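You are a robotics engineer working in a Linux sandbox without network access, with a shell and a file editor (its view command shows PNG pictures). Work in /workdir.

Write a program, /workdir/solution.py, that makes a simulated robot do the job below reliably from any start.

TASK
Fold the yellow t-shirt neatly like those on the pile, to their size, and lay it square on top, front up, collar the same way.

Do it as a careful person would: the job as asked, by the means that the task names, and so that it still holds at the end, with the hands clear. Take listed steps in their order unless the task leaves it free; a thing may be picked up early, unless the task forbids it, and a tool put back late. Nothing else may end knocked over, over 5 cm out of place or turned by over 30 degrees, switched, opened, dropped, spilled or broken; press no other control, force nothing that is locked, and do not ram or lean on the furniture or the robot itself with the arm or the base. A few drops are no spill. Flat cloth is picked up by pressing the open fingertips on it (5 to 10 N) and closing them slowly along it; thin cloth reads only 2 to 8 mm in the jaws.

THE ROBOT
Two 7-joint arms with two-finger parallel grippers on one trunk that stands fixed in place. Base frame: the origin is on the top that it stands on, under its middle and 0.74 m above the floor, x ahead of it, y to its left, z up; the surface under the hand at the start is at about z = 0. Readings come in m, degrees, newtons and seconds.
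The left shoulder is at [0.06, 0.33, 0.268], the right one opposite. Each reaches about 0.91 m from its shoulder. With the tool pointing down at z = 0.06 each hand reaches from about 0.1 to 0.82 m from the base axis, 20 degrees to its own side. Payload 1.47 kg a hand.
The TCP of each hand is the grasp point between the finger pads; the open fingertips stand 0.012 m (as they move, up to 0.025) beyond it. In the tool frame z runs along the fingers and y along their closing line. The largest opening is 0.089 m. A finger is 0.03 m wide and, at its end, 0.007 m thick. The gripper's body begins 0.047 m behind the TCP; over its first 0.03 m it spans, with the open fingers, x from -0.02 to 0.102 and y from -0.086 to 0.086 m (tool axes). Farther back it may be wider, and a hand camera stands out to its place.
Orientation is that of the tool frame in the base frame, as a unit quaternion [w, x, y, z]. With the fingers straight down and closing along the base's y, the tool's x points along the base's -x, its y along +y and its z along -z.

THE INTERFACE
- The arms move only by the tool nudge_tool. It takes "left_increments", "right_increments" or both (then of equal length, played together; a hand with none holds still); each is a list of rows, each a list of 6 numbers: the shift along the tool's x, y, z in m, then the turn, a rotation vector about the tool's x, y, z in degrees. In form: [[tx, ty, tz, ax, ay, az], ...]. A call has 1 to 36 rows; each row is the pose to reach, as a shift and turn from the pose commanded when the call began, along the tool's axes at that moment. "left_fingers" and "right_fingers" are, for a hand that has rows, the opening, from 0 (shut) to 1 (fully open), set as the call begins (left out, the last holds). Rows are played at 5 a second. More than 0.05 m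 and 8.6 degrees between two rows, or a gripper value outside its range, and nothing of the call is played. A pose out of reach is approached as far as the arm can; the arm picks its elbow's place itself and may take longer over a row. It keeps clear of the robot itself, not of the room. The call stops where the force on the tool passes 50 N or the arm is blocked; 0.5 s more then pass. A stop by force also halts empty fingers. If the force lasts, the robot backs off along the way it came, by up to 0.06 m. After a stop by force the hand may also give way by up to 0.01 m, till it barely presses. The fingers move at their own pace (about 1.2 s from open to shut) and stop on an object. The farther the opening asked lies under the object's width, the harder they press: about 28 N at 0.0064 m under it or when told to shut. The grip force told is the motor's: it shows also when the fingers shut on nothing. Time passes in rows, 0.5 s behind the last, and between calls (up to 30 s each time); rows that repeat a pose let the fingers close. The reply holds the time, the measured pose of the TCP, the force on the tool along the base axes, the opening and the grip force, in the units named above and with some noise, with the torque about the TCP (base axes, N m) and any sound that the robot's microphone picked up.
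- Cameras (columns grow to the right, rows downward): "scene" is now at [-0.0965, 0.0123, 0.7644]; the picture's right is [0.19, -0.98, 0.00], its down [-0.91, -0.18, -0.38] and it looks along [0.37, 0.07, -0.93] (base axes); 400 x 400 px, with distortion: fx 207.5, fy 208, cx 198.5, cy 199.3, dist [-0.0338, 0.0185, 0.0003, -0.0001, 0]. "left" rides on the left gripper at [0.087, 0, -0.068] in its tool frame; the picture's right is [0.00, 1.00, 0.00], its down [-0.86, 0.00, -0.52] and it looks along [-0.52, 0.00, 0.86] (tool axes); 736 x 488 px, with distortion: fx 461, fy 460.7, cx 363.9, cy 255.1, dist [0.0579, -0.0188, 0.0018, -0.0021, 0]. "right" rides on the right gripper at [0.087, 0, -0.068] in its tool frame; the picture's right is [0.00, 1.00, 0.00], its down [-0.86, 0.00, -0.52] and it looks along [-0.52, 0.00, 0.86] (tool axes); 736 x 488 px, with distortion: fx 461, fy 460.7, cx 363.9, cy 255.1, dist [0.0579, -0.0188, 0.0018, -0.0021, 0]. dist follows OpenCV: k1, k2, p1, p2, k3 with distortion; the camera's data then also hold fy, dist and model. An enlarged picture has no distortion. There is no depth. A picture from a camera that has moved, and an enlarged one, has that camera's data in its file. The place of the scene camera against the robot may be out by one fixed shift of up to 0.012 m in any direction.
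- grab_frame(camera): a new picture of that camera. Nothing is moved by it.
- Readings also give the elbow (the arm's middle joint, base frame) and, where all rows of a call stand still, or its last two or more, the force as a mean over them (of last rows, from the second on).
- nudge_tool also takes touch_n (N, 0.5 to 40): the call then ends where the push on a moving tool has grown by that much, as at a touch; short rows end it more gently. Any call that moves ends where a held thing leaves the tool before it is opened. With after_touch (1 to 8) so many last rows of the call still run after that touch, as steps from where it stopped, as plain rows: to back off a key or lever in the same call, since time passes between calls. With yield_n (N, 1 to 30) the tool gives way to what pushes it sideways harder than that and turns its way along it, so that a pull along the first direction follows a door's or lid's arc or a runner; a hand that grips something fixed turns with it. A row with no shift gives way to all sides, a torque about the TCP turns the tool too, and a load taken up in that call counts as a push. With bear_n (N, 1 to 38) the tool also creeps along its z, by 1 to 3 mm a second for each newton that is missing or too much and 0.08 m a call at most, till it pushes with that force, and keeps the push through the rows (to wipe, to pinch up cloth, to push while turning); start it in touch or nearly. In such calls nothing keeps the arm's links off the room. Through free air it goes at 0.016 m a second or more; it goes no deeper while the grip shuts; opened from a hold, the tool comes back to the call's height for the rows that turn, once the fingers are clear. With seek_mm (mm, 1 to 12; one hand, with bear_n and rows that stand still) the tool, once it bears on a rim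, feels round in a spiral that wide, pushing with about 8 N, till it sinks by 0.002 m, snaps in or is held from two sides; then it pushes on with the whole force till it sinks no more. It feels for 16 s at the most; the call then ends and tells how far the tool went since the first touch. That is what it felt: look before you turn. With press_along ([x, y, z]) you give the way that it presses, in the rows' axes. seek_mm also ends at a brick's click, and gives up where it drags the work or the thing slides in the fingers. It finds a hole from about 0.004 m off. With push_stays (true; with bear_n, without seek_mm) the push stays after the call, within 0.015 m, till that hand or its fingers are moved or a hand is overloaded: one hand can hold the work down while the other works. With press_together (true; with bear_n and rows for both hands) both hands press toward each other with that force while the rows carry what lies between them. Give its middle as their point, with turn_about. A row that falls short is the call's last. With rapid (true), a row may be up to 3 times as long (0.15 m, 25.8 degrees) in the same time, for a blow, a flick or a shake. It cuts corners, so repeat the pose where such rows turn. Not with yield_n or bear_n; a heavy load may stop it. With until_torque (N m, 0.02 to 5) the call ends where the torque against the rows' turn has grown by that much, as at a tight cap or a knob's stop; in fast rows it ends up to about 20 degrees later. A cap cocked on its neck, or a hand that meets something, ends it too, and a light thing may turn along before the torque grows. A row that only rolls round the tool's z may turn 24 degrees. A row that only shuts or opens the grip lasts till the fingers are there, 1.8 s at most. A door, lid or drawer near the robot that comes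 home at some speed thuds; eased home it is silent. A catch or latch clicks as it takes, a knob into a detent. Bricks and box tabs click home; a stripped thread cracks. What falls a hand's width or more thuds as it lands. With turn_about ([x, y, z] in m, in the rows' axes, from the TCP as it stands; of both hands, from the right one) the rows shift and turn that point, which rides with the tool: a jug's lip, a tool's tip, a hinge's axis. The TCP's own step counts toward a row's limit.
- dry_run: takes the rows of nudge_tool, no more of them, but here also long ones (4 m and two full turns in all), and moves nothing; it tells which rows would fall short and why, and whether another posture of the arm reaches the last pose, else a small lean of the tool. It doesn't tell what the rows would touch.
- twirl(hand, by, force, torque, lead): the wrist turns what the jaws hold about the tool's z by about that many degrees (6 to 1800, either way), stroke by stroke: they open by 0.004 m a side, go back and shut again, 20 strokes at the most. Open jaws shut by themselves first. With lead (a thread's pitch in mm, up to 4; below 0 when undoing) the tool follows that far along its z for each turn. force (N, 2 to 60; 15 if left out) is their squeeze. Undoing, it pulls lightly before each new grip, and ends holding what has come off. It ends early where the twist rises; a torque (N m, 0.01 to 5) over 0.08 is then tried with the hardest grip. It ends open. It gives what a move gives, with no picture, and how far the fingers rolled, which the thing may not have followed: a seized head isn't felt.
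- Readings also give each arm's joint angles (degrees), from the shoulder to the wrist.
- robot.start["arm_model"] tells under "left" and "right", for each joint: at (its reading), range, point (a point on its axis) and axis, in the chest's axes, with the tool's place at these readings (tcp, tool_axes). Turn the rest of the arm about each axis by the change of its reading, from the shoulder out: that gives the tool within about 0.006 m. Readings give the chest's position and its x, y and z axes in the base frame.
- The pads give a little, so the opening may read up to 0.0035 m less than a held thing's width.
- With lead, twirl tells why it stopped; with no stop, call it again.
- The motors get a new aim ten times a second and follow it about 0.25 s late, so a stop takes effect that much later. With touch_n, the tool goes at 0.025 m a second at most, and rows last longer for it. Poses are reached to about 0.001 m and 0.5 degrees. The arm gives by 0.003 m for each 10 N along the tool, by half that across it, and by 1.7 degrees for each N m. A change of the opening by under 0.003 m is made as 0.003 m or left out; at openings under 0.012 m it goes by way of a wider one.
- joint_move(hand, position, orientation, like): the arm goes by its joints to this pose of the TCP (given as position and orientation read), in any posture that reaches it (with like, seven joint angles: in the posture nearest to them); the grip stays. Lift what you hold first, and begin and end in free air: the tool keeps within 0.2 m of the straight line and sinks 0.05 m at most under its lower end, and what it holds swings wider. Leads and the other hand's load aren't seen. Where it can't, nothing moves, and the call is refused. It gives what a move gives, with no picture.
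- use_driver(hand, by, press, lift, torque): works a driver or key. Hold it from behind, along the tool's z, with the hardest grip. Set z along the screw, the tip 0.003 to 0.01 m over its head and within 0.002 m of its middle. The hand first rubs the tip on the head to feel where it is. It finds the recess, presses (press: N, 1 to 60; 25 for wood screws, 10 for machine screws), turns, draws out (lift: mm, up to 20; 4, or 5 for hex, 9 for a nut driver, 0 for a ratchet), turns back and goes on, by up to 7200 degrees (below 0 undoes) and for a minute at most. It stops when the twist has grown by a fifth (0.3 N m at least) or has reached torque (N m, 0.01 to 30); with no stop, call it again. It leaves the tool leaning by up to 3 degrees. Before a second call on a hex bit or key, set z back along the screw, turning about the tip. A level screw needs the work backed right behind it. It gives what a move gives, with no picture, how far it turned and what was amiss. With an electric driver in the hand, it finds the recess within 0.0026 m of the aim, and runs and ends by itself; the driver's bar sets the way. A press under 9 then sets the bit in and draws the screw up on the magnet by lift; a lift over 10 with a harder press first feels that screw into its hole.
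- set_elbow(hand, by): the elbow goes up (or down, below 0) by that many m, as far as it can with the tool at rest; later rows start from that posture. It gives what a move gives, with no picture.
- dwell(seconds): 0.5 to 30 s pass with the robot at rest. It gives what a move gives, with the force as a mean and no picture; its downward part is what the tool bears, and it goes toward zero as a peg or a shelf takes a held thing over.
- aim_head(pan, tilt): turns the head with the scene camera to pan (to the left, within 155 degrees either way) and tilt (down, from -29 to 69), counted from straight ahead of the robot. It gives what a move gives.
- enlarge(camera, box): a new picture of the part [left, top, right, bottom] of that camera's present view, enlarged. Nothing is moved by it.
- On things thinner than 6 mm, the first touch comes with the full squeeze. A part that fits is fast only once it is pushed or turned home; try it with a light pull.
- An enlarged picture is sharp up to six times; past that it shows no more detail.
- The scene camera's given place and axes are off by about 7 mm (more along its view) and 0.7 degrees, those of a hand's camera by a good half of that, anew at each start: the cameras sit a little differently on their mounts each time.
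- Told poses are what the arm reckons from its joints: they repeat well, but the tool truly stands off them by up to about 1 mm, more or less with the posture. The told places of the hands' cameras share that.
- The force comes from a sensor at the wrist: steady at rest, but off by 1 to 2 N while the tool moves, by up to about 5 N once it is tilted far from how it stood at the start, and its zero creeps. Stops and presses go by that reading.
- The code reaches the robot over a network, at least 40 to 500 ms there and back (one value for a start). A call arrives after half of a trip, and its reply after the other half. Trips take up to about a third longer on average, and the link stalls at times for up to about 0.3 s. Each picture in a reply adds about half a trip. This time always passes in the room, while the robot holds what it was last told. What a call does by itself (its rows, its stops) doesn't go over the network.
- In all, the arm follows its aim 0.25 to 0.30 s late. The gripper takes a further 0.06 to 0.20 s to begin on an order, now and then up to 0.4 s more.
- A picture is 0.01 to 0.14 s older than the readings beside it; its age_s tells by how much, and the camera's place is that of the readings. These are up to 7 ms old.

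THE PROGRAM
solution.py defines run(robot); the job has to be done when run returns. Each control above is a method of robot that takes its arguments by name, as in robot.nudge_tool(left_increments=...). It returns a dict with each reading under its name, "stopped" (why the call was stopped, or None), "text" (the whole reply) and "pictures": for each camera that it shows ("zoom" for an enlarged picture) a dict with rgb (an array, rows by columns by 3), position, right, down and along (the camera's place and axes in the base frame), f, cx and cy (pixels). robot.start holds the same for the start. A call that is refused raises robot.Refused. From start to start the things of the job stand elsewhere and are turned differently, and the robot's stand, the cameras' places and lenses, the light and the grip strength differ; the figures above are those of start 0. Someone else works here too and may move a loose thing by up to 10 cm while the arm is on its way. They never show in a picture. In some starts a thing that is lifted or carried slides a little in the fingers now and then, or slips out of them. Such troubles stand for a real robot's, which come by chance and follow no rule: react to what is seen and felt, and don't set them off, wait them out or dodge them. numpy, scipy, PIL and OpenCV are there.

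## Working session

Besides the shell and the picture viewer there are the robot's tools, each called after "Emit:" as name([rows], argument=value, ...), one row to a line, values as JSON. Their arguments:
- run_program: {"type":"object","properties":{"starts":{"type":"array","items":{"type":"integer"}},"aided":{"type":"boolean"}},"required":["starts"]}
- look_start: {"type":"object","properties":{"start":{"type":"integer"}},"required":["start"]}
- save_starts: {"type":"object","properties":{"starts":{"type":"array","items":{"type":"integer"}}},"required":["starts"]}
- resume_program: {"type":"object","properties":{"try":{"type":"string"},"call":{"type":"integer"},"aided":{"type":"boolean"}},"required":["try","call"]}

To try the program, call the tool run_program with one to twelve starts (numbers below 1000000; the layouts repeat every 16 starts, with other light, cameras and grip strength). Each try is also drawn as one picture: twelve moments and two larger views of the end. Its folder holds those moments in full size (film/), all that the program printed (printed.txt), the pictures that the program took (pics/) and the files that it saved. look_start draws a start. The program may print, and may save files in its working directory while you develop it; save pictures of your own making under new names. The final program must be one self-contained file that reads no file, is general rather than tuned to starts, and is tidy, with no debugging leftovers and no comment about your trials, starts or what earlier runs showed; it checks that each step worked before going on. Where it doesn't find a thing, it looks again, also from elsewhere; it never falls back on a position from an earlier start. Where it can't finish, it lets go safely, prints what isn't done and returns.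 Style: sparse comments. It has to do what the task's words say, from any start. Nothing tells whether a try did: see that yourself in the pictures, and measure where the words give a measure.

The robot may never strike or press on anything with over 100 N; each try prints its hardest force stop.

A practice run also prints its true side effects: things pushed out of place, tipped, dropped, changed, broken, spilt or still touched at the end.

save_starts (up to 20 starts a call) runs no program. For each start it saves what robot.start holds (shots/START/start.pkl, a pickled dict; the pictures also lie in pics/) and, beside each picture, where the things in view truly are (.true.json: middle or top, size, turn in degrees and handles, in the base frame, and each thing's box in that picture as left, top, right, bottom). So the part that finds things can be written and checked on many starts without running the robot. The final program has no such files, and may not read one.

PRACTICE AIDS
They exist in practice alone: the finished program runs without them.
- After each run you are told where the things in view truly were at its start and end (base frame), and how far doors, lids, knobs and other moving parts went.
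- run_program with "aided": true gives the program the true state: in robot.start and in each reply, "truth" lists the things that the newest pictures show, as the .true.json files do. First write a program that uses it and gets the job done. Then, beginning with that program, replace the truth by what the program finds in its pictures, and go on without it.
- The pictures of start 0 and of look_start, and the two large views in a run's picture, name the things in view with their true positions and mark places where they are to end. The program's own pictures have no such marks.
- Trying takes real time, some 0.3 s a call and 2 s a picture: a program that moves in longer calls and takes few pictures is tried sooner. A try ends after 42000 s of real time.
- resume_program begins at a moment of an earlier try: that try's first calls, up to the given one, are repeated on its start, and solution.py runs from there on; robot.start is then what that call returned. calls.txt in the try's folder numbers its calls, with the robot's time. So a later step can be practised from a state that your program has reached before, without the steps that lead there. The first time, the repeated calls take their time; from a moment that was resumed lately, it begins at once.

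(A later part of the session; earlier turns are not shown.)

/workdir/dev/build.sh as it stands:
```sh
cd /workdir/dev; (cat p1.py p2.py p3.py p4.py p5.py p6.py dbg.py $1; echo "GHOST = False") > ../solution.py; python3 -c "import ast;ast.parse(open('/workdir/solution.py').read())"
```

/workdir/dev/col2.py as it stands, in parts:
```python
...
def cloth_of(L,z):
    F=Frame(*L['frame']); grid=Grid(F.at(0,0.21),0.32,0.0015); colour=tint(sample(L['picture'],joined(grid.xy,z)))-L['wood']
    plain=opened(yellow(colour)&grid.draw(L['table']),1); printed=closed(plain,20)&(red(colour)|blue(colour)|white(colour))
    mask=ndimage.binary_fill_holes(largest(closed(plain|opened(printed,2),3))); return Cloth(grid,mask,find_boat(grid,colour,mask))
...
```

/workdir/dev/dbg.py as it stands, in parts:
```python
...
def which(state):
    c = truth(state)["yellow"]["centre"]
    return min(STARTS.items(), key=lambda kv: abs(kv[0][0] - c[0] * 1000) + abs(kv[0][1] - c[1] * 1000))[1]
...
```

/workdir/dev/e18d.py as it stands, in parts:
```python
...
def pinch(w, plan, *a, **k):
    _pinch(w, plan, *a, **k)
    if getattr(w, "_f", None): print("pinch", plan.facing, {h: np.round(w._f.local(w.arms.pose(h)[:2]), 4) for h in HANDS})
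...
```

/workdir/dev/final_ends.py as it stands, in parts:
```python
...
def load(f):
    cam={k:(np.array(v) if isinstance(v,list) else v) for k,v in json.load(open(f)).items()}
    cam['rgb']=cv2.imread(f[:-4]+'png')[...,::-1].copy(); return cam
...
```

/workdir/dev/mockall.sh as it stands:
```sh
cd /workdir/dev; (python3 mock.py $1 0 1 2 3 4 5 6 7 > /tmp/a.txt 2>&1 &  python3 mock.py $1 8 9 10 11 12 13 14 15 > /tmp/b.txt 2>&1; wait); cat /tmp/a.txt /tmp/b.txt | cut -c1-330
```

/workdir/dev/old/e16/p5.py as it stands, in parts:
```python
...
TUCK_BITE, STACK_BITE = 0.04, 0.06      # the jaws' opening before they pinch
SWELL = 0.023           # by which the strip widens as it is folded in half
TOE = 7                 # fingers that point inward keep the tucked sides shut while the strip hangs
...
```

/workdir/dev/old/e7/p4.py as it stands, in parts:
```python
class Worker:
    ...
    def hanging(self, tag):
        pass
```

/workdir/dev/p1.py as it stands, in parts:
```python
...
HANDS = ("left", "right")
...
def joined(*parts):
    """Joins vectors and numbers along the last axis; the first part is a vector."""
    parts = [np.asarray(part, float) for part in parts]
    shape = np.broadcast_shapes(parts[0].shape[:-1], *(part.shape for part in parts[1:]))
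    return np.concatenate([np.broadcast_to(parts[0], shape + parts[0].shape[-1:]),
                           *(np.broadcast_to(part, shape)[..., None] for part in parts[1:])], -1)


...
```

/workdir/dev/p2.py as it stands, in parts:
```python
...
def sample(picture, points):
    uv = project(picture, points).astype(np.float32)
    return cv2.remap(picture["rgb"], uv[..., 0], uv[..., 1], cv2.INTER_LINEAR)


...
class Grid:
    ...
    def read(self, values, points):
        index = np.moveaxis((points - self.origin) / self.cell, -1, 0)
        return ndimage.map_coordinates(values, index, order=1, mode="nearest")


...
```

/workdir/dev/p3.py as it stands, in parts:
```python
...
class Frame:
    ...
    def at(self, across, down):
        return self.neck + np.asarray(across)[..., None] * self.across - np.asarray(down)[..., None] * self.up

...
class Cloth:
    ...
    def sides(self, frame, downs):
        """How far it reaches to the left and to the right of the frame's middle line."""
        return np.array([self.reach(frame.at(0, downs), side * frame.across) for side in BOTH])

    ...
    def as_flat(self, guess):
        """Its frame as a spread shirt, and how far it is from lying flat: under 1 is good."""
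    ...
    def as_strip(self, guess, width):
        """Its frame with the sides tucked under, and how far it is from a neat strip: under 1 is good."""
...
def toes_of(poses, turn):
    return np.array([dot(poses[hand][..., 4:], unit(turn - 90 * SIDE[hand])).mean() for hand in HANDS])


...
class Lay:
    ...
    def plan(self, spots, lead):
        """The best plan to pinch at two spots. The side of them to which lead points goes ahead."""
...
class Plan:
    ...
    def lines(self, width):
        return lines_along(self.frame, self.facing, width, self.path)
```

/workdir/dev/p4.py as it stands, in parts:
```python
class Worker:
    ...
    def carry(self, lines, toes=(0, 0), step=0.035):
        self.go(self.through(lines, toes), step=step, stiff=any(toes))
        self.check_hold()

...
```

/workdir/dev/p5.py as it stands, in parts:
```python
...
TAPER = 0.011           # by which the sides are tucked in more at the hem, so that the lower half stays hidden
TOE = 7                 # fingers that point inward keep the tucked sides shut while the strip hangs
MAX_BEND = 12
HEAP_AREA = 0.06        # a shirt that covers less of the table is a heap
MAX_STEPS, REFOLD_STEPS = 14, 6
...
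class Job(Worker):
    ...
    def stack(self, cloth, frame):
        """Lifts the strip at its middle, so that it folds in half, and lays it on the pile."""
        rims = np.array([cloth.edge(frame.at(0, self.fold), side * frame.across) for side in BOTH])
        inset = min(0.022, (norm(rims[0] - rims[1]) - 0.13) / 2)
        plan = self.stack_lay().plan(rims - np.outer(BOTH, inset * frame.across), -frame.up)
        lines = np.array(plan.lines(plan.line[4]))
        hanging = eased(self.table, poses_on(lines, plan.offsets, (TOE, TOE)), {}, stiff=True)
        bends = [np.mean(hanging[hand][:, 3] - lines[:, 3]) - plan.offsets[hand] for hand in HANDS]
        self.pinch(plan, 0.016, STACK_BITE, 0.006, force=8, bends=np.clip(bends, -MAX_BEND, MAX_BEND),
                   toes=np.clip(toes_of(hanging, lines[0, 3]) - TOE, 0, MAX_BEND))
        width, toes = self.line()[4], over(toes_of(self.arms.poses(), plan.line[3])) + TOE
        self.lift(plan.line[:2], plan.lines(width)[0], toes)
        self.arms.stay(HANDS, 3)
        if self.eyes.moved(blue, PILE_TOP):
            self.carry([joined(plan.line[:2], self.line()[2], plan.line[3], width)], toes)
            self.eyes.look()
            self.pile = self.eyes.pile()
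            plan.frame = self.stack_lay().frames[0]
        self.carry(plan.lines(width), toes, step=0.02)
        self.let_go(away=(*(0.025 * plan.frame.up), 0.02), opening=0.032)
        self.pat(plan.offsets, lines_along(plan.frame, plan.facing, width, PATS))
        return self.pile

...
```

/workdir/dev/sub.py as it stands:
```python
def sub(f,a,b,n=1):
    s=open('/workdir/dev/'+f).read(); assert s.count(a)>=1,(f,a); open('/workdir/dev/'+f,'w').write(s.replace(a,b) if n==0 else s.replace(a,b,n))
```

```bash
cd /workdir/dev; cp old/e16/p5.py p5.py; python3 - <<'EOF'
from sub import sub
sub('p5.py','''SWELL = 0.023 ''','''SWELL = 0.020 ''')
sub('p5.py','''TOE = 7                 # fingers that point inward keep the tucked sides shut while the strip hangs
MAX_BEND = 12
''','''TOE = 10                # fingers that point inward keep the tucked sides shut while the strip hangs
END_TOE, MAX_TOE = 3, 12
STACK_FORCE = 8
''')
sub('p5.py','''        bends = [np.mean(hanging[hand][:, 3] - lines[:, 3]) - plan.offsets[hand] for hand in HANDS]
        self.pinch(plan, 0.016, STACK_BITE, 0.006, force=8, bends=np.clip(bends, -MAX_BEND, MAX_BEND),
                   toes=np.clip(toes_of(hanging, lines[0, 3]) - TOE, 0, MAX_BEND))
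''','''        self.pinch(plan, 0.016, STACK_BITE, 0.006, force=STACK_FORCE, toes=np.clip(toes_of(hanging, lines[0, 3]) - TOE, 0, MAX_TOE))
''')
sub('p5.py','''        self.carry(plan.lines(width), toes, step=0.02)
''','''        self.carry(plan.lines(width)[:3], toes, step=0.02)
        self.carry(plan.lines(width)[3:], toes - TOE + END_TOE, step=0.02)
''')
EOF
sed -n '/def stack(self/,/return self.pile/p' p5.py
cat log.py > e19.py; cat >> e19.py <<'EOF'
VARIANTS = {14: (10, .06, 8), 8: (10, .072, 10), 9: (13, .06, 8), 1: (13, .072, 10), 12: (10, .072, 10), 6: (13, .06, 8),
            7: (10, .072, 10), 11: (13, .072, 10), 15: (10, .06, 8), 5: (13, .06, 8), 4: (10, .06, 8), 10: (13, .072, 10),
            0: (10, .06, 8), 2: (10, .06, 8), 3: (10, .06, 8), 13: (10, .06, 8)}
_run2 = run
def run(robot):
    global TOE, STACK_BITE, STACK_FORCE
    TOE, STACK_BITE, STACK_FORCE = VARIANTS[which(robot.start)]
    log("VARIANT", TOE, STACK_BITE, STACK_FORCE)
    _run2(robot)
EOF
bash mockall.sh e19.py > /tmp/all19.txt; grep -E "^[0-9]+ sim|LEANS|Traceback|Error" /tmp/all19.txt
```

```text
    def stack(self, cloth, frame):
        """Lifts the strip at its middle, so that it folds in half, and lays it on the pile."""
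        rims = np.array([cloth.edge(frame.at(0, self.fold), side * frame.across) for side in BOTH])
        inset = min(0.022, (norm(rims[0] - rims[1]) - 0.13) / 2)
        plan = self.stack_lay().plan(rims - np.outer(BOTH, inset * frame.across), -frame.up)
        lines = np.array(plan.lines(plan.line[4]))
        hanging = eased(self.table, poses_on(lines, plan.offsets, (TOE, TOE)), {}, stiff=True)
        self.pinch(plan, 0.016, STACK_BITE, 0.006, force=STACK_FORCE, toes=np.clip(toes_of(hanging, lines[0, 3]) - TOE, 0, MAX_TOE))
        width, toes = self.line()[4], over(toes_of(self.arms.poses(), plan.line[3])) + TOE
        self.lift(plan.line[:2], plan.lines(width)[0], toes)
        self.arms.stay(HANDS, 3)
        if self.eyes.moved(blue, PILE_TOP):
            self.carry([joined(plan.line[:2], self.line()[2], plan.line[3], width)], toes)
            self.eyes.look()
            self.pile = self.eyes.pile()
            plan.frame = self.stack_lay().frames[0]
        self.carry(plan.lines(width)[:3], toes, step=0.02)
        self.carry(plan.lines(width)[3:], toes - TOE + END_TOE, step=0.02)
        self.let_go(away=(*(0.025 * plan.frame.up), 0.02), opening=0.032)
        self.pat(plan.offsets, lines_along(plan.frame, plan.facing, width, PATS))
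        return self.pile
0 sim 133 cpu 36
   LEANS |z0.02 o 0 0 b 0 0 y 0 0|z0.31 o -9 -9 b 0 -3 y 0 0|z0.22 o -9 -9 b 0 -9 y 0 0|z0.11 o -4 -4 b 0 -24 y 0 0|z0.06 o -2 -2 b 0 -30 y -4 2|z0.06 o -2 -2 b 0 -30 y -4 2
1 sim 134 cpu 27
   LEANS |z0.02 o 0 0 b 0 0 y 0 0|z0.30 o -13 -11 b 0 -12 y 0 4|z0.30 o -13 -12 b -5 -2 y 0 16|z0.30 o -13 -12 b -14 -1 y 0 18|z0.30 o -13 -12 b -22 -1 y 0 18|z0.30 o -13 -12 b -26 -1 y 0 17|z0.22 o -13 -4 b -26 -32 y 0 14|z0.06 o -3 -2 b 0 0 y 0 0|z0.06 o -3 -2 b 0 0 y 0 0
2 sim 135 cpu 37
   LEANS |z0.02 o 0 0 b 0 0 y 0 0|z0.31 o -10 -9 b -3 -2 y 0 9|z0.31 o -10 -9 b -10 -1 y 0 16|z0.31 o -10 -9 b -17 -1 y 0 17|z0.31 o -10 -9 b -23 -1 y 0 18|z0.22 o -10 -3 b -21 -24 y 0 15|z0.06 o -3 -2 b 0 0 y 0 0|z0.06 o -3 -2 b 0 0 y 0 0
3 sim 132 cpu 23
   LEANS |z0.02 o 0 0 b 0 0 y 0 0|z0.31 o -10 -10 b -6 0 y 0 0|z0.31 o -9 -10 b -34 0 y 0 0|z0.22 o -10 -9 b -31 0 y 0 0|z0.06 o -2 -3 b 0 0 y 0 0|z0.06 o -2 -3 b 0 0 y 0 0
4 sim 134 cpu 26
   LEANS |z0.02 o 0 0 b 0 0 y 0 0|z0.31 o -10 -9 b -1 -2 y 0 2|z0.31 o -10 -9 b -9 0 y 0 3|z0.31 o -10 -9 b -20 0 y 0 0|z0.31 o -10 -10 b -27 0 y 0 0|z0.22 o -10 -9 b -26 0 y 0 0|z0.06 o -3 -2 b 0 0 y 0 0|z0.06 o -3 -2 b 0 0 y 0 0
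5 sim 134 cpu 27
   LEANS |z0.02 o 0 0 b 0 0 y 0 0|z0.31 o -13 -12 b -1 0 y 0 0|z0.31 o -13 -12 b -17 0 y 0 0|z0.31 o -13 -12 b -27 0 y 0 0|z0.31 o -12 -13 b -30 0 y 0 0|z0.22 o -13 -13 b -29 0 y 0 0|z0.06 o -3 -3 b 0 16 y 0 0|z0.06 o -3 -3 b 0 16 y 0 0
6 sim 130 cpu 27
   LEANS |z0.02 o -12 -13 b 0 0 y 0 0|z0.31 o -25 -26 b 0 0 y 0 0|z0.22 o -25 -26 b 0 0 y 0 0|z0.06 o -15 -16 b 0 0 y 0 0|z0.06 o -15 -16 b 0 0 y 0 0
7 sim 135 cpu 20
   LEANS |z0.02 o -12 -14 b 0 0 y 0 0|z0.30 o -22 -24 b 0 0 y 0 0|z0.30 o -22 -24 b 0 0 y 0 0|z0.22 o -22 -24 b 0 0 y 0 0|z0.06 o -14 -17 b -1 0 y 0 0|z0.06 o -14 -17 b -1 0 y 0 0
8 sim 131 cpu 27
   LEANS |z0.02 o 6 -7 b 1 0 y -13 0|z0.30 o -11 -17 b 7 -21 y -13 0|z0.30 o -9 -14 b 0 -27 y -13 6|z0.30 o -9 -13 b -3 -10 y -13 21|z0.30 o -7 -14 b -8 -5 y -13 27|z0.22 o -7 -16 b -11 -3 y -13 24|z0.06 o -2 -10 b 0 0 y -13 4|z0.06 o -2 -10 b 0 0 y -13 4
9 sim 139 cpu 26
   LEANS |z0.02 o 9 -9 b 1 0 y -9 0|z0.31 o -14 -20 b 6 -41 y -9 1|z0.31 o -13 -14 b 0 -46 y -9 10|z0.31 o -12 -8 b -2 -42 y -9 17|z0.31 o -6 -18 b -37 -11 y -9 18|z0.22 o -7 -21 b -31 -4 y -9 14|z0.06 o -2 -12 b 0 0 y -9 0|z0.06 o -2 -12 b 0 0 y -9 0
10 sim 138 cpu 23
   LEANS |z0.02 o 0 0 b 0 0 y 0 0|z0.30 o -13 -13 b -7 -9 y 0 0|z0.30 o -13 -13 b -30 -2 y 0 0|z0.30 o -12 -13 b -42 -2 y 0 0|z0.22 o -12 -12 b -46 0 y 0 0|z0.06 o -2 -2 b 0 0 y 0 0|z0.06 o -2 -2 b 0 0 y 0 0
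11 sim 139 cpu 36
   LEANS |z0.02 o -13 -13 b 0 0 y 0 0|z0.30 o -25 -26 b 0 7 y 0 0|z0.30 o -26 -26 b -11 2 y 0 0|z0.30 o -26 -26 b -18 1 y 0 0|z0.30 o -26 -26 b -19 0 y 0 0|z0.22 o -26 -26 b -20 0 y 0 0|z0.06 o -16 -16 b 0 0 y 0 0|z0.06 o -16 -16 b 0 0 y 0 0
12 sim 145 cpu 27
   LEANS |z0.02 o -13 -13 b 0 0 y 2 0|z0.30 o -23 -23 b -2 1 y 2 0|z0.30 o -24 -23 b -24 0 y 2 0|z0.30 o -24 -23 b -31 0 y 2 0|z0.22 o -25 -23 b -48 0 y 2 0|z0.06 o -16 -16 b 0 0 y 2 0|z0.06 o -16 -16 b 0 0 y 2 0
13 sim 132 cpu 29
   LEANS |z0.02 o 0 0 b 0 0 y 0 0|z0.31 o -9 -9 b 0 0 y 0 0|z0.22 o -9 -9 b 0 0 y 0 0|z0.14 o -5 -5 b 0 -13 y 0 0|z0.06 o -3 -2 b 0 -21 y 0 0|z0.06 o -3 -2 b 0 -21 y 0 0
14 sim 135 cpu 26
   LEANS |z0.02 o 0 0 b 0 0 y 0 0|z0.31 o -9 -9 b 0 -17 y 0 0|z0.31 o -9 -9 b 0 -14 y 0 0|z0.31 o 0 -9 b -33 0 y -16 0|z0.22 o -1 -9 b -28 0 y -9 0|z0.15 o -2 -6 b -14 0 y -4 0|z0.06 o -2 -2 b 0 0 y 0 0|z0.06 o -2 -2 b 0 0 y 0 0
15 sim 129 cpu 29
   LEANS |z0.02 o -14 -11 b 0 0 y 0 0|z0.31 o -24 -21 b 0 0 y 0 0|z0.22 o -24 -21 b 0 0 y 0 0|z0.06 o -17 -14 b 0 -4 y -13 0|z0.06 o -17 -14 b 0 -4 y -13 0
```

```bash
cd /workdir/dev; bash build.sh e19.py; tail -12 ../solution.py
```

```text
    finally:
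        pickle.dump(DATA, open("data.pkl", "wb"))
VARIANTS = {14: (10, .06, 8), 8: (10, .072, 10), 9: (13, .06, 8), 1: (13, .072, 10), 12: (10, .072, 10), 6: (13, .06, 8),
            7: (10, .072, 10), 11: (13, .072, 10), 15: (10, .06, 8), 5: (13, .06, 8), 4: (10, .06, 8), 10: (13, .072, 10),
            0: (10, .06, 8), 2: (10, .06, 8), 3: (10, .06, 8), 13: (10, .06, 8)}
_run2 = run
def run(robot):
    global TOE, STACK_BITE, STACK_FORCE
    TOE, STACK_BITE, STACK_FORCE = VARIANTS[which(robot.start)]
    log("VARIANT", TOE, STACK_BITE, STACK_FORCE)
    _run2(robot)
GHOST = False
```

Emit:
run_program(starts=[209,212,213,214,215,216,217,218,219,220,222,223], aided=true)

```text
start 209: the program ran to its end; ended at 237 s after 128 calls; force stops 0; side effects: none; picture: runs/023_start209/film.png
truly, at the start (base frame, m): yellow t-shirt middle [0.288, 0.033, 0.031], its own corners (two of the hem, then the upper outer ends) [[0.314, 0.054, 0.008], [0.288, 0.052, 0.001], [0.205, 0.096, 0.001], [0.346, -0.053, 0.002]], the middle of its top edge [0.252, 0.003, 0.002], 21% lying open; folded blue t-shirt middle [0.286, 0.284, 0.031], turned 76.0 degrees; folded green t-shirt middle [0.276, 0.284, 0.01], turned 73.0 degrees
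truly, at the end (base frame, m): yellow t-shirt middle [0.299, 0.282, 0.054], its own corners (two of the hem, then the upper outer ends) [[0.233, 0.288, 0.051], [0.242, 0.348, 0.048], [0.229, 0.245, 0.059], [0.249, 0.304, 0.045]], the middle of its top edge [0.179, 0.31, 0.043], 29% lying open; folded blue t-shirt middle [0.286, 0.284, 0.031], turned 76.0 degrees; folded green t-shirt middle [0.276, 0.284, 0.01], turned 73.0 degrees
The shirt lies folded on the pile.

start 212: the program ran to its end; ended at 273 s after 133 calls; force stops 0; side effects: none; picture: runs/023_start212/film.png
truly, at the start (base frame, m): yellow t-shirt middle [0.245, -0.019, 0.031], its own corners (two of the hem, then the upper outer ends) [[0.275, -0.003, 0.008], [0.249, 0.0, 0.001], [0.176, 0.059, 0.001], [0.285, -0.114, 0.002]], the middle of its top edge [0.204, -0.041, 0.002], 21% lying open; folded blue t-shirt middle [0.313, 0.312, 0.031], turned 93.0 degrees; folded green t-shirt middle [0.302, 0.307, 0.01], turned 90.0 degrees
truly, at the end (base frame, m): yellow t-shirt middle [0.323, 0.314, 0.054], its own corners (two of the hem, then the upper outer ends) [[0.26, 0.272, 0.046], [0.252, 0.336, 0.052], [0.254, 0.264, 0.061], [0.265, 0.323, 0.044]], the middle of its top edge [0.2, 0.312, 0.043], 30% lying open; folded blue t-shirt middle [0.313, 0.313, 0.031], turned 93.0 degrees; folded green t-shirt middle [0.302, 0.307, 0.01], turned 90.0 degrees
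The shirt lies folded on the pile.

start 213: the program ran to its end; ended at 270 s after 132 calls; force stops 0; side effects: none; picture: runs/023_start213/film.png
truly, at the start (base frame, m): yellow t-shirt middle [0.357, 0.056, 0.031], its own corners (two of the hem, then the upper outer ends) [[0.39, 0.064, 0.008], [0.366, 0.074, 0.001], [0.31, 0.149, 0.001], [0.373, -0.046, 0.002]], the middle of its top edge [0.312, 0.045, 0.002], 21% lying open; folded blue t-shirt middle [0.325, 0.365, 0.031], turned 119.0 degrees; folded green t-shirt middle [0.319, 0.36, 0.01], turned 117.0 degrees
truly, at the end (base frame, m): yellow t-shirt middle [0.339, 0.371, 0.054], its own corners (two of the hem, then the upper outer ends) [[0.316, 0.289, 0.055], [0.261, 0.365, 0.044], [0.304, 0.288, 0.059], [0.306, 0.353, 0.047]], the middle of its top edge [0.234, 0.304, 0.043], 29% lying open; folded blue t-shirt middle [0.325, 0.365, 0.031], turned 119.0 degrees; folded green t-shirt middle [0.319, 0.36, 0.01], turned 117.0 degrees
The shirt lies folded on the pile.

start 214: the program ran to its end; ended at 250 s after 110 calls; force stops 0; side effects: none; picture: runs/023_start214/film.png
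truly, at the start (base frame, m): yellow t-shirt middle [0.294, -0.147, 0.031], its own corners (two of the hem, then the upper outer ends) [[0.282, -0.179, 0.008], [0.304, -0.163, 0.001], [0.397, -0.156, 0.001], [0.199, -0.104, 0.002]], the middle of its top edge [0.308, -0.102, 0.002], 21% lying open; folded blue t-shirt middle [0.412, -0.389, 0.031], turned -59.0 degrees; folded green t-shirt middle [0.419, -0.382, 0.01], turned -62.0 degrees
truly, at the end (base frame, m): yellow t-shirt middle [0.4, -0.399, 0.054], its own corners (two of the hem, then the upper outer ends) [[0.448, -0.335, 0.043], [0.464, -0.383, 0.047], [0.434, -0.322, 0.064], [0.445, -0.385, 0.053]], the middle of its top edge [0.502, -0.35, 0.043], 29% lying open; folded blue t-shirt middle [0.412, -0.389, 0.031], turned -59.0 degrees; folded green t-shirt middle [0.419, -0.382, 0.01], turned -62.0 degrees
The shirt lies folded on the pile.

start 215: the program ran to its end; ended at 237 s after 114 calls; force stops 0; side effects: none; picture: runs/023_start215/film.png
truly, at the start (base frame, m): yellow t-shirt middle [0.196, -0.092, 0.031], its own corners (two of the hem, then the upper outer ends) [[0.176, -0.12, 0.008], [0.201, -0.11, 0.001], [0.293, -0.129, 0.001], [0.116, -0.026, 0.002]], the middle of its top edge [0.222, -0.053, 0.002], 21% lying open; folded blue t-shirt middle [0.377, -0.327, 0.031], turned -27.0 degrees; folded green t-shirt middle [0.376, -0.313, 0.01], turned -29.0 degrees
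truly, at the end (base frame, m): yellow t-shirt middle [0.374, -0.343, 0.054], its own corners (two of the hem, then the upper outer ends) [[0.348, -0.255, 0.05], [0.424, -0.289, 0.046], [0.366, -0.264, 0.046], [0.435, -0.311, 0.065]], the middle of its top edge [0.423, -0.239, 0.043], 30% lying open; folded blue t-shirt middle [0.377, -0.327, 0.031], turned -26.0 degrees; folded green t-shirt middle [0.376, -0.314, 0.01], turned -29.0 degrees
The shirt lies folded on the pile.

start 216: the program ran to its end; ended at 253 s after 128 calls; force stops 0; side effects: none; picture: runs/023_start216/film.png
truly, at the start (base frame, m): yellow t-shirt middle [0.304, -0.205, 0.031], its own corners (two of the hem, then the upper outer ends) [[0.338, -0.199, 0.008], [0.313, -0.188, 0.001], [0.26, -0.111, 0.001], [0.316, -0.308, 0.002]], the middle of its top edge [0.259, -0.216, 0.002], 21% lying open; folded blue t-shirt middle [0.335, 0.12, 0.031], turned 58.0 degrees; folded green t-shirt middle [0.327, 0.118, 0.01], turned 55.0 degrees
truly, at the end (base frame, m): yellow t-shirt middle [0.346, 0.114, 0.054], its own corners (two of the hem, then the upper outer ends) [[0.264, 0.114, 0.046], [0.31, 0.199, 0.046], [0.268, 0.094, 0.056], [0.318, 0.167, 0.05]], the middle of its top edge [0.242, 0.177, 0.043], 30% lying open; folded blue t-shirt middle [0.336, 0.12, 0.031], turned 58.0 degrees; folded green t-shirt middle [0.327, 0.118, 0.01], turned 55.0 degrees
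The shirt lies folded on the pile.

start 217: the program ran to its end; ended at 283 s after 138 calls; force stops 0; side effects: none; picture: runs/023_start217/film.png
truly, at the start (base frame, m): yellow t-shirt middle [0.211, -0.178, 0.031], its own corners (two of the hem, then the upper outer ends) [[0.242, -0.165, 0.008], [0.217, -0.159, 0.001], [0.15, -0.094, 0.001], [0.242, -0.276, 0.002]], the middle of its top edge [0.168, -0.196, 0.002], 22% lying open; folded blue t-shirt middle [0.233, 0.129, 0.031], turned 78.0 degrees; folded green t-shirt middle [0.223, 0.131, 0.01], turned 76.0 degrees
truly, at the end (base frame, m): yellow t-shirt middle [0.248, 0.121, 0.055], its own corners (two of the hem, then the upper outer ends) [[0.19, 0.114, 0.045], [0.198, 0.196, 0.048], [0.175, 0.107, 0.059], [0.177, 0.101, 0.051]], the middle of its top edge [0.118, 0.155, 0.045], 32% lying open; folded blue t-shirt middle [0.233, 0.129, 0.031], turned 78.0 degrees; folded green t-shirt middle [0.223, 0.131, 0.01], turned 76.0 degrees
The shirt lies folded on the pile.

start 218: the program ran to its end; ended at 287 s after 129 calls; force stops 0; side effects: none; picture: runs/023_start218/film.png
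truly, at the start (base frame, m): yellow t-shirt middle [0.281, 0.013, 0.031], its own corners (two of the hem, then the upper outer ends) [[0.314, 0.023, 0.008], [0.288, 0.031, 0.001], [0.227, 0.102, 0.001], [0.304, -0.088, 0.002]], the middle of its top edge [0.237, -0.001, 0.002], 21% lying open; folded blue t-shirt middle [0.293, 0.267, 0.031], turned 109.0 degrees; folded green t-shirt middle [0.284, 0.257, 0.01], turned 106.0 degrees
truly, at the end (base frame, m): yellow t-shirt middle [0.304, 0.274, 0.055], its own corners (two of the hem, then the upper outer ends) [[0.252, 0.225, 0.045], [0.266, 0.297, 0.058], [0.242, 0.21, 0.056], [0.264, 0.283, 0.059]], the middle of its top edge [0.183, 0.224, 0.044], 31% lying open; folded blue t-shirt middle [0.293, 0.267, 0.031], turned 109.0 degrees; folded green t-shirt middle [0.284, 0.257, 0.01], turned 106.0 degrees
The shirt lies folded on the pile.

start 219: the program ran to its end; ended at 291 s after 140 calls; force stops 0; side effects: none; picture: runs/023_start219/film.png
truly, at the start (base frame, m): yellow t-shirt middle [0.306, -0.014, 0.031], its own corners (two of the hem, then the upper outer ends) [[0.339, -0.012, 0.008], [0.316, 0.002, 0.001], [0.272, 0.084, 0.001], [0.306, -0.118, 0.002]], the middle of its top edge [0.259, -0.019, 0.002], 22% lying open; folded blue t-shirt middle [0.301, 0.326, 0.031], turned 92.0 degrees; folded green t-shirt middle [0.291, 0.321, 0.01], turned 90.0 degrees
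truly, at the end (base frame, m): yellow t-shirt middle [0.313, 0.323, 0.055], its own corners (two of the hem, then the upper outer ends) [[0.242, 0.297, 0.045], [0.236, 0.361, 0.049], [0.257, 0.263, 0.061], [0.263, 0.378, 0.06]], the middle of its top edge [0.197, 0.315, 0.043], 28% lying open; folded blue t-shirt middle [0.302, 0.326, 0.031], turned 92.0 degrees; folded green t-shirt middle [0.291, 0.321, 0.01], turned 90.0 degrees
The shirt lies folded on the pile.

start 220: the program ran to its end; ended at 274 s after 140 calls; force stops 0; side effects: none; picture: runs/023_start220/film.png
truly, at the start (base frame, m): yellow t-shirt middle [0.267, -0.053, 0.031], its own corners (two of the hem, then the upper outer ends) [[0.299, -0.04, 0.008], [0.273, -0.034, 0.001], [0.206, 0.032, 0.001], [0.297, -0.152, 0.002]], the middle of its top edge [0.224, -0.071, 0.002], 21% lying open; folded blue t-shirt middle [0.281, 0.277, 0.031], turned 92.0 degrees
truly, at the end (base frame, m): yellow t-shirt middle [0.294, 0.28, 0.053], its own corners (two of the hem, then the upper outer ends) [[0.209, 0.251, 0.045], [0.218, 0.335, 0.046], [0.242, 0.231, 0.063], [0.231, 0.322, 0.05]], the middle of its top edge [0.179, 0.277, 0.043], 28% lying open; folded blue t-shirt middle [0.281, 0.277, 0.031], turned 92.0 degrees; folded green t-shirt middle [0.271, 0.272, 0.01], turned 90.0 degrees
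The shirt lies folded on the pile.

start 222: the program ran to its end; ended at 290 s after 128 calls; force stops 0; side effects: none; picture: runs/023_start222/film.png
truly, at the start (base frame, m): yellow t-shirt middle [0.288, -0.153, 0.031], its own corners (two of the hem, then the upper outer ends) [[0.32, -0.143, 0.008], [0.295, -0.136, 0.001], [0.233, -0.065, 0.001], [0.312, -0.254, 0.002]], the middle of its top edge [0.244, -0.169, 0.002], 21% lying open; folded blue t-shirt middle [0.273, 0.079, 0.031], turned 113.0 degrees; folded green t-shirt middle [0.266, 0.071, 0.01], turned 110.0 degrees
truly, at the end (base frame, m): yellow t-shirt middle [0.288, 0.078, 0.055], its own corners (two of the hem, then the upper outer ends) [[0.249, 0.014, 0.048], [0.194, 0.082, 0.048], [0.267, -0.001, 0.058], [0.232, 0.076, 0.049]], the middle of its top edge [0.178, 0.046, 0.043], 28% lying open; folded blue t-shirt middle [0.274, 0.079, 0.031], turned 113.0 degrees; folded green t-shirt middle [0.266, 0.071, 0.01], turned 110.0 degrees
The shirt lies folded on the pile.

start 223: the program ran to its end; ended at 271 s after 117 calls; force stops 0; side effects: none; picture: runs/023_start223/film.png
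truly, at the start (base frame, m): yellow t-shirt middle [0.291, 0.26, 0.031], its own corners (two of the hem, then the upper outer ends) [[0.258, 0.25, 0.008], [0.283, 0.242, 0.001], [0.343, 0.17, 0.001], [0.27, 0.361, 0.002]], the middle of its top edge [0.335, 0.274, 0.002], 22% lying open; folded blue t-shirt middle [0.264, -0.048, 0.031], turned -74.0 degrees; folded green t-shirt middle [0.274, -0.036, 0.01], turned -77.0 degrees
truly, at the end (base frame, m): yellow t-shirt middle [0.241, -0.055, 0.055], its own corners (two of the hem, then the upper outer ends) [[0.302, -0.003, 0.05], [0.308, -0.067, 0.045], [0.289, -0.019, 0.058], [0.32, -0.092, 0.06]], the middle of its top edge [0.35, -0.015, 0.043], 28% lying open; folded blue t-shirt middle [0.264, -0.048, 0.031], turned -74.0 degrees; folded green t-shirt middle [0.274, -0.036, 0.01], turned -77.0 degrees
The shirt lies folded on the pile.
```

```bash
cd /workdir; grep -h VARIANT runs/023_*/log.txt | tr '\n' ';'; echo; python3 dev/t18.py 023/212 023/222 023/223 023/213 023/214 023/217 023/215 023/216 023/220 023/209 023/218 023/219; cp /tmp/m.png /tmp/m023.png; python3 dev/taper.py 023
```

```text
VARIANT 13 0.072 10;VARIANT 10 0.06 8;VARIANT 13 0.06 8;VARIANT 13 0.06 8;VARIANT 10 0.072 10;VARIANT 10 0.072 10;VARIANT 13 0.06 8;VARIANT 13 0.072 10;VARIANT 13 0.072 10;VARIANT 10 0.072 10;VARIANT 10 0.06 8;VARIANT 10 0.06 8;
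023/212 ['r', 'l'] down [239.5 240.1] | toe [1 0] yaw [1 1] back [0 1] | toe [11 11] yaw [1 2] back [ -1 -27] | toe [4 3] yaw [0 1] back [0 0]
023/222 ['r', 'l'] down [237.7 240.4] | toe [ 14 -14] yaw [  1 -12] back [0 3] | toe [24 -1] yaw [  1 -17] back [ -4 -33] | toe [17  3] yaw [  1 -12] back [0 0]
023/223 ['l', 'r'] down [233.5 234.4] | toe [15 13] yaw [1 0] back [0 0] | toe [25 23] yaw [0 0] back [1 0] | toe [18 16] yaw [-14   0] back [0 5]
023/213 ['r', 'l'] down [238.7 240.4] | toe [0 0] yaw [1 1] back [0 1] | toe [13 13] yaw [1 0] back [  0 -31] | toe [4 3] yaw [1 1] back [16  0]
023/214 ['l', 'r'] down [231.4 230.1] | toe [13 12] yaw [0 0] back [0 0] | toe [25 26] yaw [1 1] back [0 0] | toe [16 15] yaw [0 0] back [-1  0]
023/217 ['r', 'l'] down [239.8 240.2] | toe [-3  0] yaw [10  1] back [1 1] | toe [11 14] yaw [18  2] back [ -6 -40] | toe [3 3] yaw [10  1] back [0 0]
023/215 ['l', 'r'] down [231.2 231.5] | toe [12 14] yaw [0 0] back [0 0] | toe [22 24] yaw [0 0] back [0 0] | toe [15 17] yaw [1 1] back [0 0]
023/216 ['r', 'l'] down [237.4 241.5] | toe [ 12 -12] yaw [  3 -14] back [0 4] | toe [18  8] yaw [ 27 -14] back [-8 -9] | toe [15  3] yaw [  4 -14] back [0 0]
023/220 ['r', 'l'] down [234.2 239.5] | toe [10 16] yaw [2 2] back [-1  1] | toe [19 28] yaw [-1  2] back [-24 -34] | toe [13 19] yaw [3 3] back [0 0]
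023/209 ['r', 'l'] down [237.8 238.8] | toe [0 0] yaw [1 1] back [0 1] | toe [13 14] yaw [18  2] back [ -1 -26] | toe [3 4] yaw [1 2] back [0 0]
023/218 ['r', 'l'] down [237.1 242.4] | toe [0 0] yaw [1 1] back [0 0] | toe [13 14] yaw [1 1] back [  0 -43] | toe [4 3] yaw [1 1] back [0 0]
023/219 ['r', 'l'] down [234.2 238.4] | toe [14 13] yaw [2 2] back [0 1] | toe [27 27] yaw [2 2] back [  0 -20] | toe [17 16] yaw [2 2] back [0 0]
   23   209    42    45    66    58    47   125    27    16     6     0     2    -0   -29    12    12    38    21     1     6    14
   23   212    37    45    66    56    47   128    21    -0     6    -0     2    -1   -28    20     9    29    25     1     9    14
   23   213    32    37    55    60    39   129    26     0     6    -0     1     0   -33    14    10    11    28     0     1    13
   23   214    46    51    70    67    59   124    26    -0     6    -0     1     0     1     9    15    59    18    25     3    13
   23   215    48    53    77    80    63   119    20     0     6     0     0    -0     0    14    15    56    20    26     6    14
   23   216    40    44    64    66    51   130    26    24    18     1    17    17   -21    11    13    32    26     0    20    13
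   23   217    19    46    57    63    49   147    28     7     8     0    12     9   -47    14    23    18    27    -2     9    11
   23   218    39    45    67    63    50   125    27     0     6     0     2    -0   -44    11    17    13    29     0    17    13
   23   219    45    47    65    55    42   120    27    -0     6    -0     3     0   -20     4    16    31    28    27    -3    14
   23   220    45    50    75    66    51   124    21    -3     6     0     5     0   -58    17    13    25    24    26     1    14
   23   222    38    37    63    59    45   132    23     4    20    -1    14    14   -41    15    10    -7    31    -0     4    12
   23   223    50    49    64    63    49   125    20    -0     6   -15     1     0     1     9     6    14    22    28     4    14
  run start strS  strF  pkS   pkM   pkF   gap  toeH  yawH  toeE  yawE |y0|   y0  backH dHeld dOther view  time
[ 23.   216.5   39.98  45.83  65.73  62.84  49.37 127.55  24.19   4.03   8.47  -1.17   4.97   3.28 -26.48  12.53  13.22  26.51  24.84  11.     6.49  13.39]
[ 0.    3.99  7.88  4.67  6.05  6.34  6.29  6.97  2.83  7.77  4.78  4.08  5.39  5.87 18.91  3.9   4.22 18.1   3.8  13.13  6.37  0.95]
[  nan -0.2  -0.64  0.05  0.06  0.21  0.23  0.55  0.12 -0.02  0.    0.61  0.27  0.15 -0.6   0.63  0.7   0.03  0.15 -0.38  0.27 -0.4 ]
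numpy/lib/_function_base_impl.py:3065: RuntimeWarning: invalid value encountered in divide
  c /= stddev[:, None]
numpy/lib/_function_base_impl.py:3066: RuntimeWarning: invalid value encountered in divide
  c /= stddev[None, :]
```

View /tmp/m023.png

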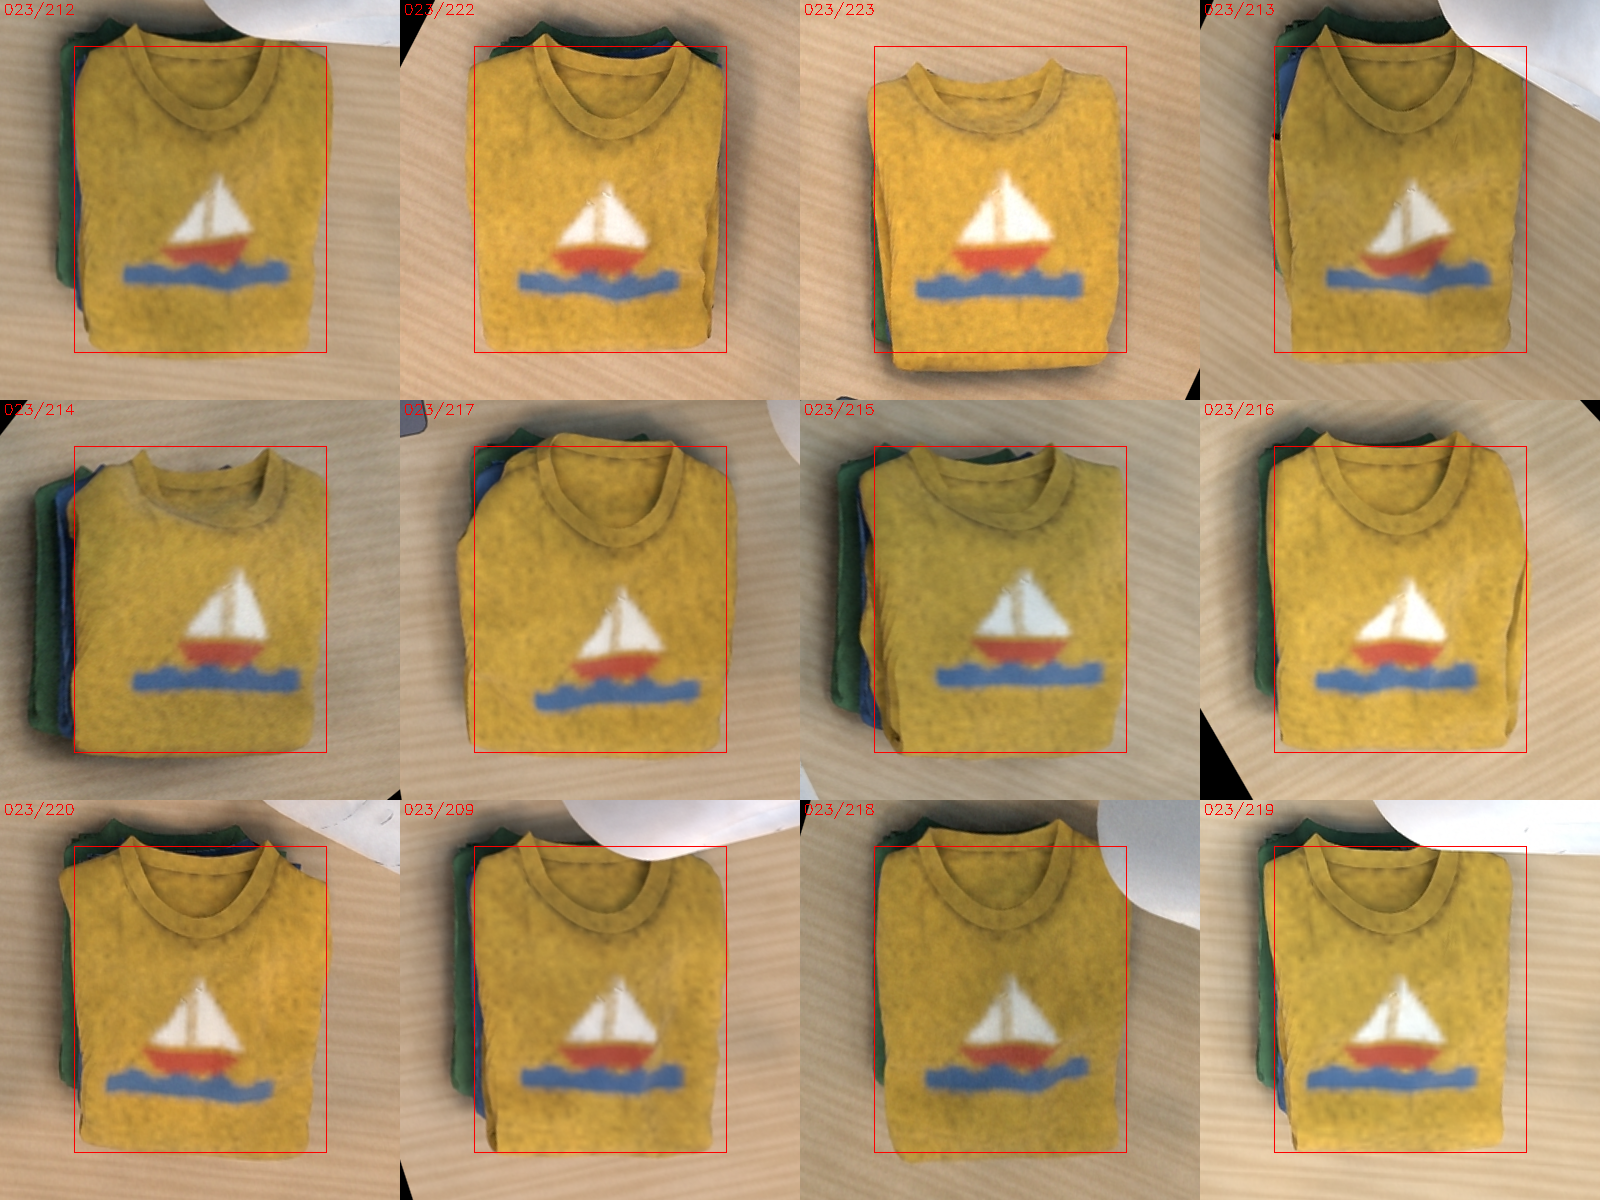

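```bash
cd /workdir; grep -E "STEP|FLAWS|PLAN|TAUT|TROUBLE|SHORT|MOVED" runs/023_start217/log.txt | cut -c1-250; python3 - <<'EOF'
import sys,pickle,glob,numpy as np,cv2
exec(open('/workdir/dev/col2.py').read().split("rows=[]")[0])
ims=[]
for n in (217,216,222):
    D=pickle.load(open(f'/workdir/runs/023_start{n}/data.pkl','rb')); row=[]
    for tag in ('hem laid','strip'):
        L=[l for l in D['looks'] if l['tag']==tag][-1]; c=cloth_of(L,0.008); f=c.as_flat(c.boat)[0] if tag!='strip' else c.as_strip(c.boat,0.17)[0]
        t=np.linspace(-0.27,0.27,480); U,V=np.meshgrid(-t,t+0.215); row.append(sample(L['picture'],joined(f.at(U,V),0.008)))
        if tag=='strip': print(n,1000*c.sides(f,np.linspace(0.04,0.41,10)).sum(0))
    ims.append(np.vstack(row))
cv2.imwrite('/tmp/m.png',np.hstack(ims)[...,::-1])
EOF
cp /tmp/m.png /tmp/m217.png; python3 dev/final_ends.py 023; grep -c "SHORT" runs/023_*/log.txt; grep -l TROUBLE runs/023_*/log.txt
```

```text
STEP spread
PLAN cost 0.068 [ 0.222 -0.167  0.    44.708  0.215] {'left': -90, 'right': -90} [ 0.24 -0.34] -180.0 -1.0 crowd 0.000 cpu 0.7
TAUT from 0.213 to 0.396 pull 0.7
STEP by_hem
PLAN cost 0.799 [ 0.43  -0.354  0.    -2.906  0.236] {'left': 0, 'right': 0} [ 0.4  -0.42] -80.0 1.0 crowd 0.027 cpu 1.7
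   SHORT left [-0.    -0.002 -0.005 -0.001 -0.167  0.605] left joints allow a turn about the tool's z of: [240.0, -120.0] | right joints allow a turn about the tool's z of: [230.0, -270.0]
FLAWS flat [0.964 0.2   0.167 0.129] strip [7.347 1.313 0.159 0.01 ]
STEP tuck
PLAN cost 0.681 [ 0.29  -0.256  0.     9.542  0.353] {'left': -90, 'right': 89} [ 0.34 -0.26] -180.0 -1.0 crowd 0.002 cpu 1.5
PLAN cost 0.604 [ 0.441 -0.227  0.     9.464  0.366] {'left': -90, 'right': 90} [ 0.44 -0.2 ] 20.0 1.0 crowd 0.005 cpu 1.5
TAUT from 0.365 to 0.397 pull 2.4
FLAWS flat [5.607 7.    7.833 2.643] strip [0.687 0.321 0.483 0.895]
STEP stack
PLAN cost 0.458 [  0.382  -0.226   0.    -68.041   0.15 ] {'left': 90, 'right': -90} [0.322 0.112] 348.7896708982793 1.0 crowd 0.000 cpu 0.0
   SHORT left [-0.001 -0.    -0.006  0.166 -0.121  0.378] left joints allow a turn about the tool's z of: [290.0, -90.0] | right joints allow a turn about the tool's z of: [50.0, -360.0]
FLAWS packet [0.329 0.311 0.455 0.332 0.126 0.021 0.335 0.253 0.057]
217 [157. 179. 187. 187. 192. 194. 189. 183. 176. 166.]
216 [170. 172. 169. 166. 173. 176. 176. 174. 174. 172.]
222 [170. 170. 169. 166. 170. 170. 172. 174. 176. 177.]
209 pile 18.0x22.6 | packet 17.9 (16.8..18.9) x 24.5 | edges L -0.2 R +0.1 collar +0.9 fold +1.0 | widest beyond pile L -0.1 R +0.8 | collar off -1.3 | turn +3.0
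212 pile 18.7x22.6 | packet 18.1 (16.9..19.3) x 24.8 | edges L -0.4 R -0.3 collar +1.4 fold +0.7 | widest beyond pile L -0.1 R +0.7 | collar off -0.9 | turn +3.0
213 pile 18.8x22.9 | packet 18.1 (16.4..18.9) x 25.2 | edges L -0.0 R -0.7 collar +1.4 fold +1.0 | widest beyond pile L +0.4 R -0.1 | collar off +0.7 | turn +1.3
214 pile 18.9x22.6 | packet 18.9 (18.1..19.5) x 23.1 | edges L -0.1 R +0.2 collar -0.2 fold +0.7 | widest beyond pile L +0.2 R +0.4 | collar off -0.8 | turn +2.4
215 pile 18.0x22.9 | packet 20.1 (18.4..20.5) x 25.3 | edges L +2.0 R +0.1 collar +0.4 fold +1.9 | widest beyond pile L +2.3 R +1.3 | collar off -1.0 | turn +9.6
216 pile 18.9x22.6 | packet 19.0 (18.0..19.7) x 23.7 | edges L +0.1 R +0.1 collar +1.0 fold +0.1 | widest beyond pile L +0.6 R +0.4 | collar off +0.8 | turn -1.1
217 pile 18.4x22.4 | packet 20.0 (18.6..20.6) x 24.0 | edges L +0.8 R +0.8 collar +0.9 fold +0.6 | widest beyond pile L +1.2 R +0.9 | collar off -0.9 | turn +2.5
218 pile 18.8x22.6 | packet 18.4 (17.3..19.1) x 25.4 | edges L -0.4 R +0.0 collar +1.9 fold +0.8 | widest beyond pile L -0.2 R +0.4 | collar off +0.3 | turn +1.4
219 pile 18.7x22.3 | packet 17.1 (16.0..18.5) x 23.4 | edges L -0.4 R -1.3 collar +0.7 fold +0.4 | widest beyond pile L +0.8 R -1.0 | collar off -0.4 | turn -2.3
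220 pile 18.9x22.9 | packet 18.6 (17.3..19.9) x 24.5 | edges L -0.0 R -0.2 collar +0.8 fold +0.8 | widest beyond pile L +1.1 R +0.5 | collar off -0.1 | turn +1.1
222 pile 18.9x22.5 | packet 18.5 (17.3..19.2) x 23.7 | edges L +0.3 R -0.6 collar +0.9 fold +0.3 | widest beyond pile L +0.6 R -0.2 | collar off -1.0 | turn -0.6
223 pile 18.5x22.3 | packet 18.1 (16.7..18.5) x 22.9 | edges L +0.0 R -0.5 collar -0.9 fold +1.5 | widest beyond pile L +0.4 R -0.4 | collar off +1.1 | turn -1.8
runs/023_start209/log.txt:2
runs/023_start212/log.txt:0
runs/023_start213/log.txt:0
runs/023_start214/log.txt:3
runs/023_start215/log.txt:1
runs/023_start216/log.txt:3
runs/023_start217/log.txt:2
runs/023_start218/log.txt:2
runs/023_start219/log.txt:3
runs/023_start220/log.txt:1
runs/023_start222/log.txt:2
runs/023_start223/log.txt:2
```

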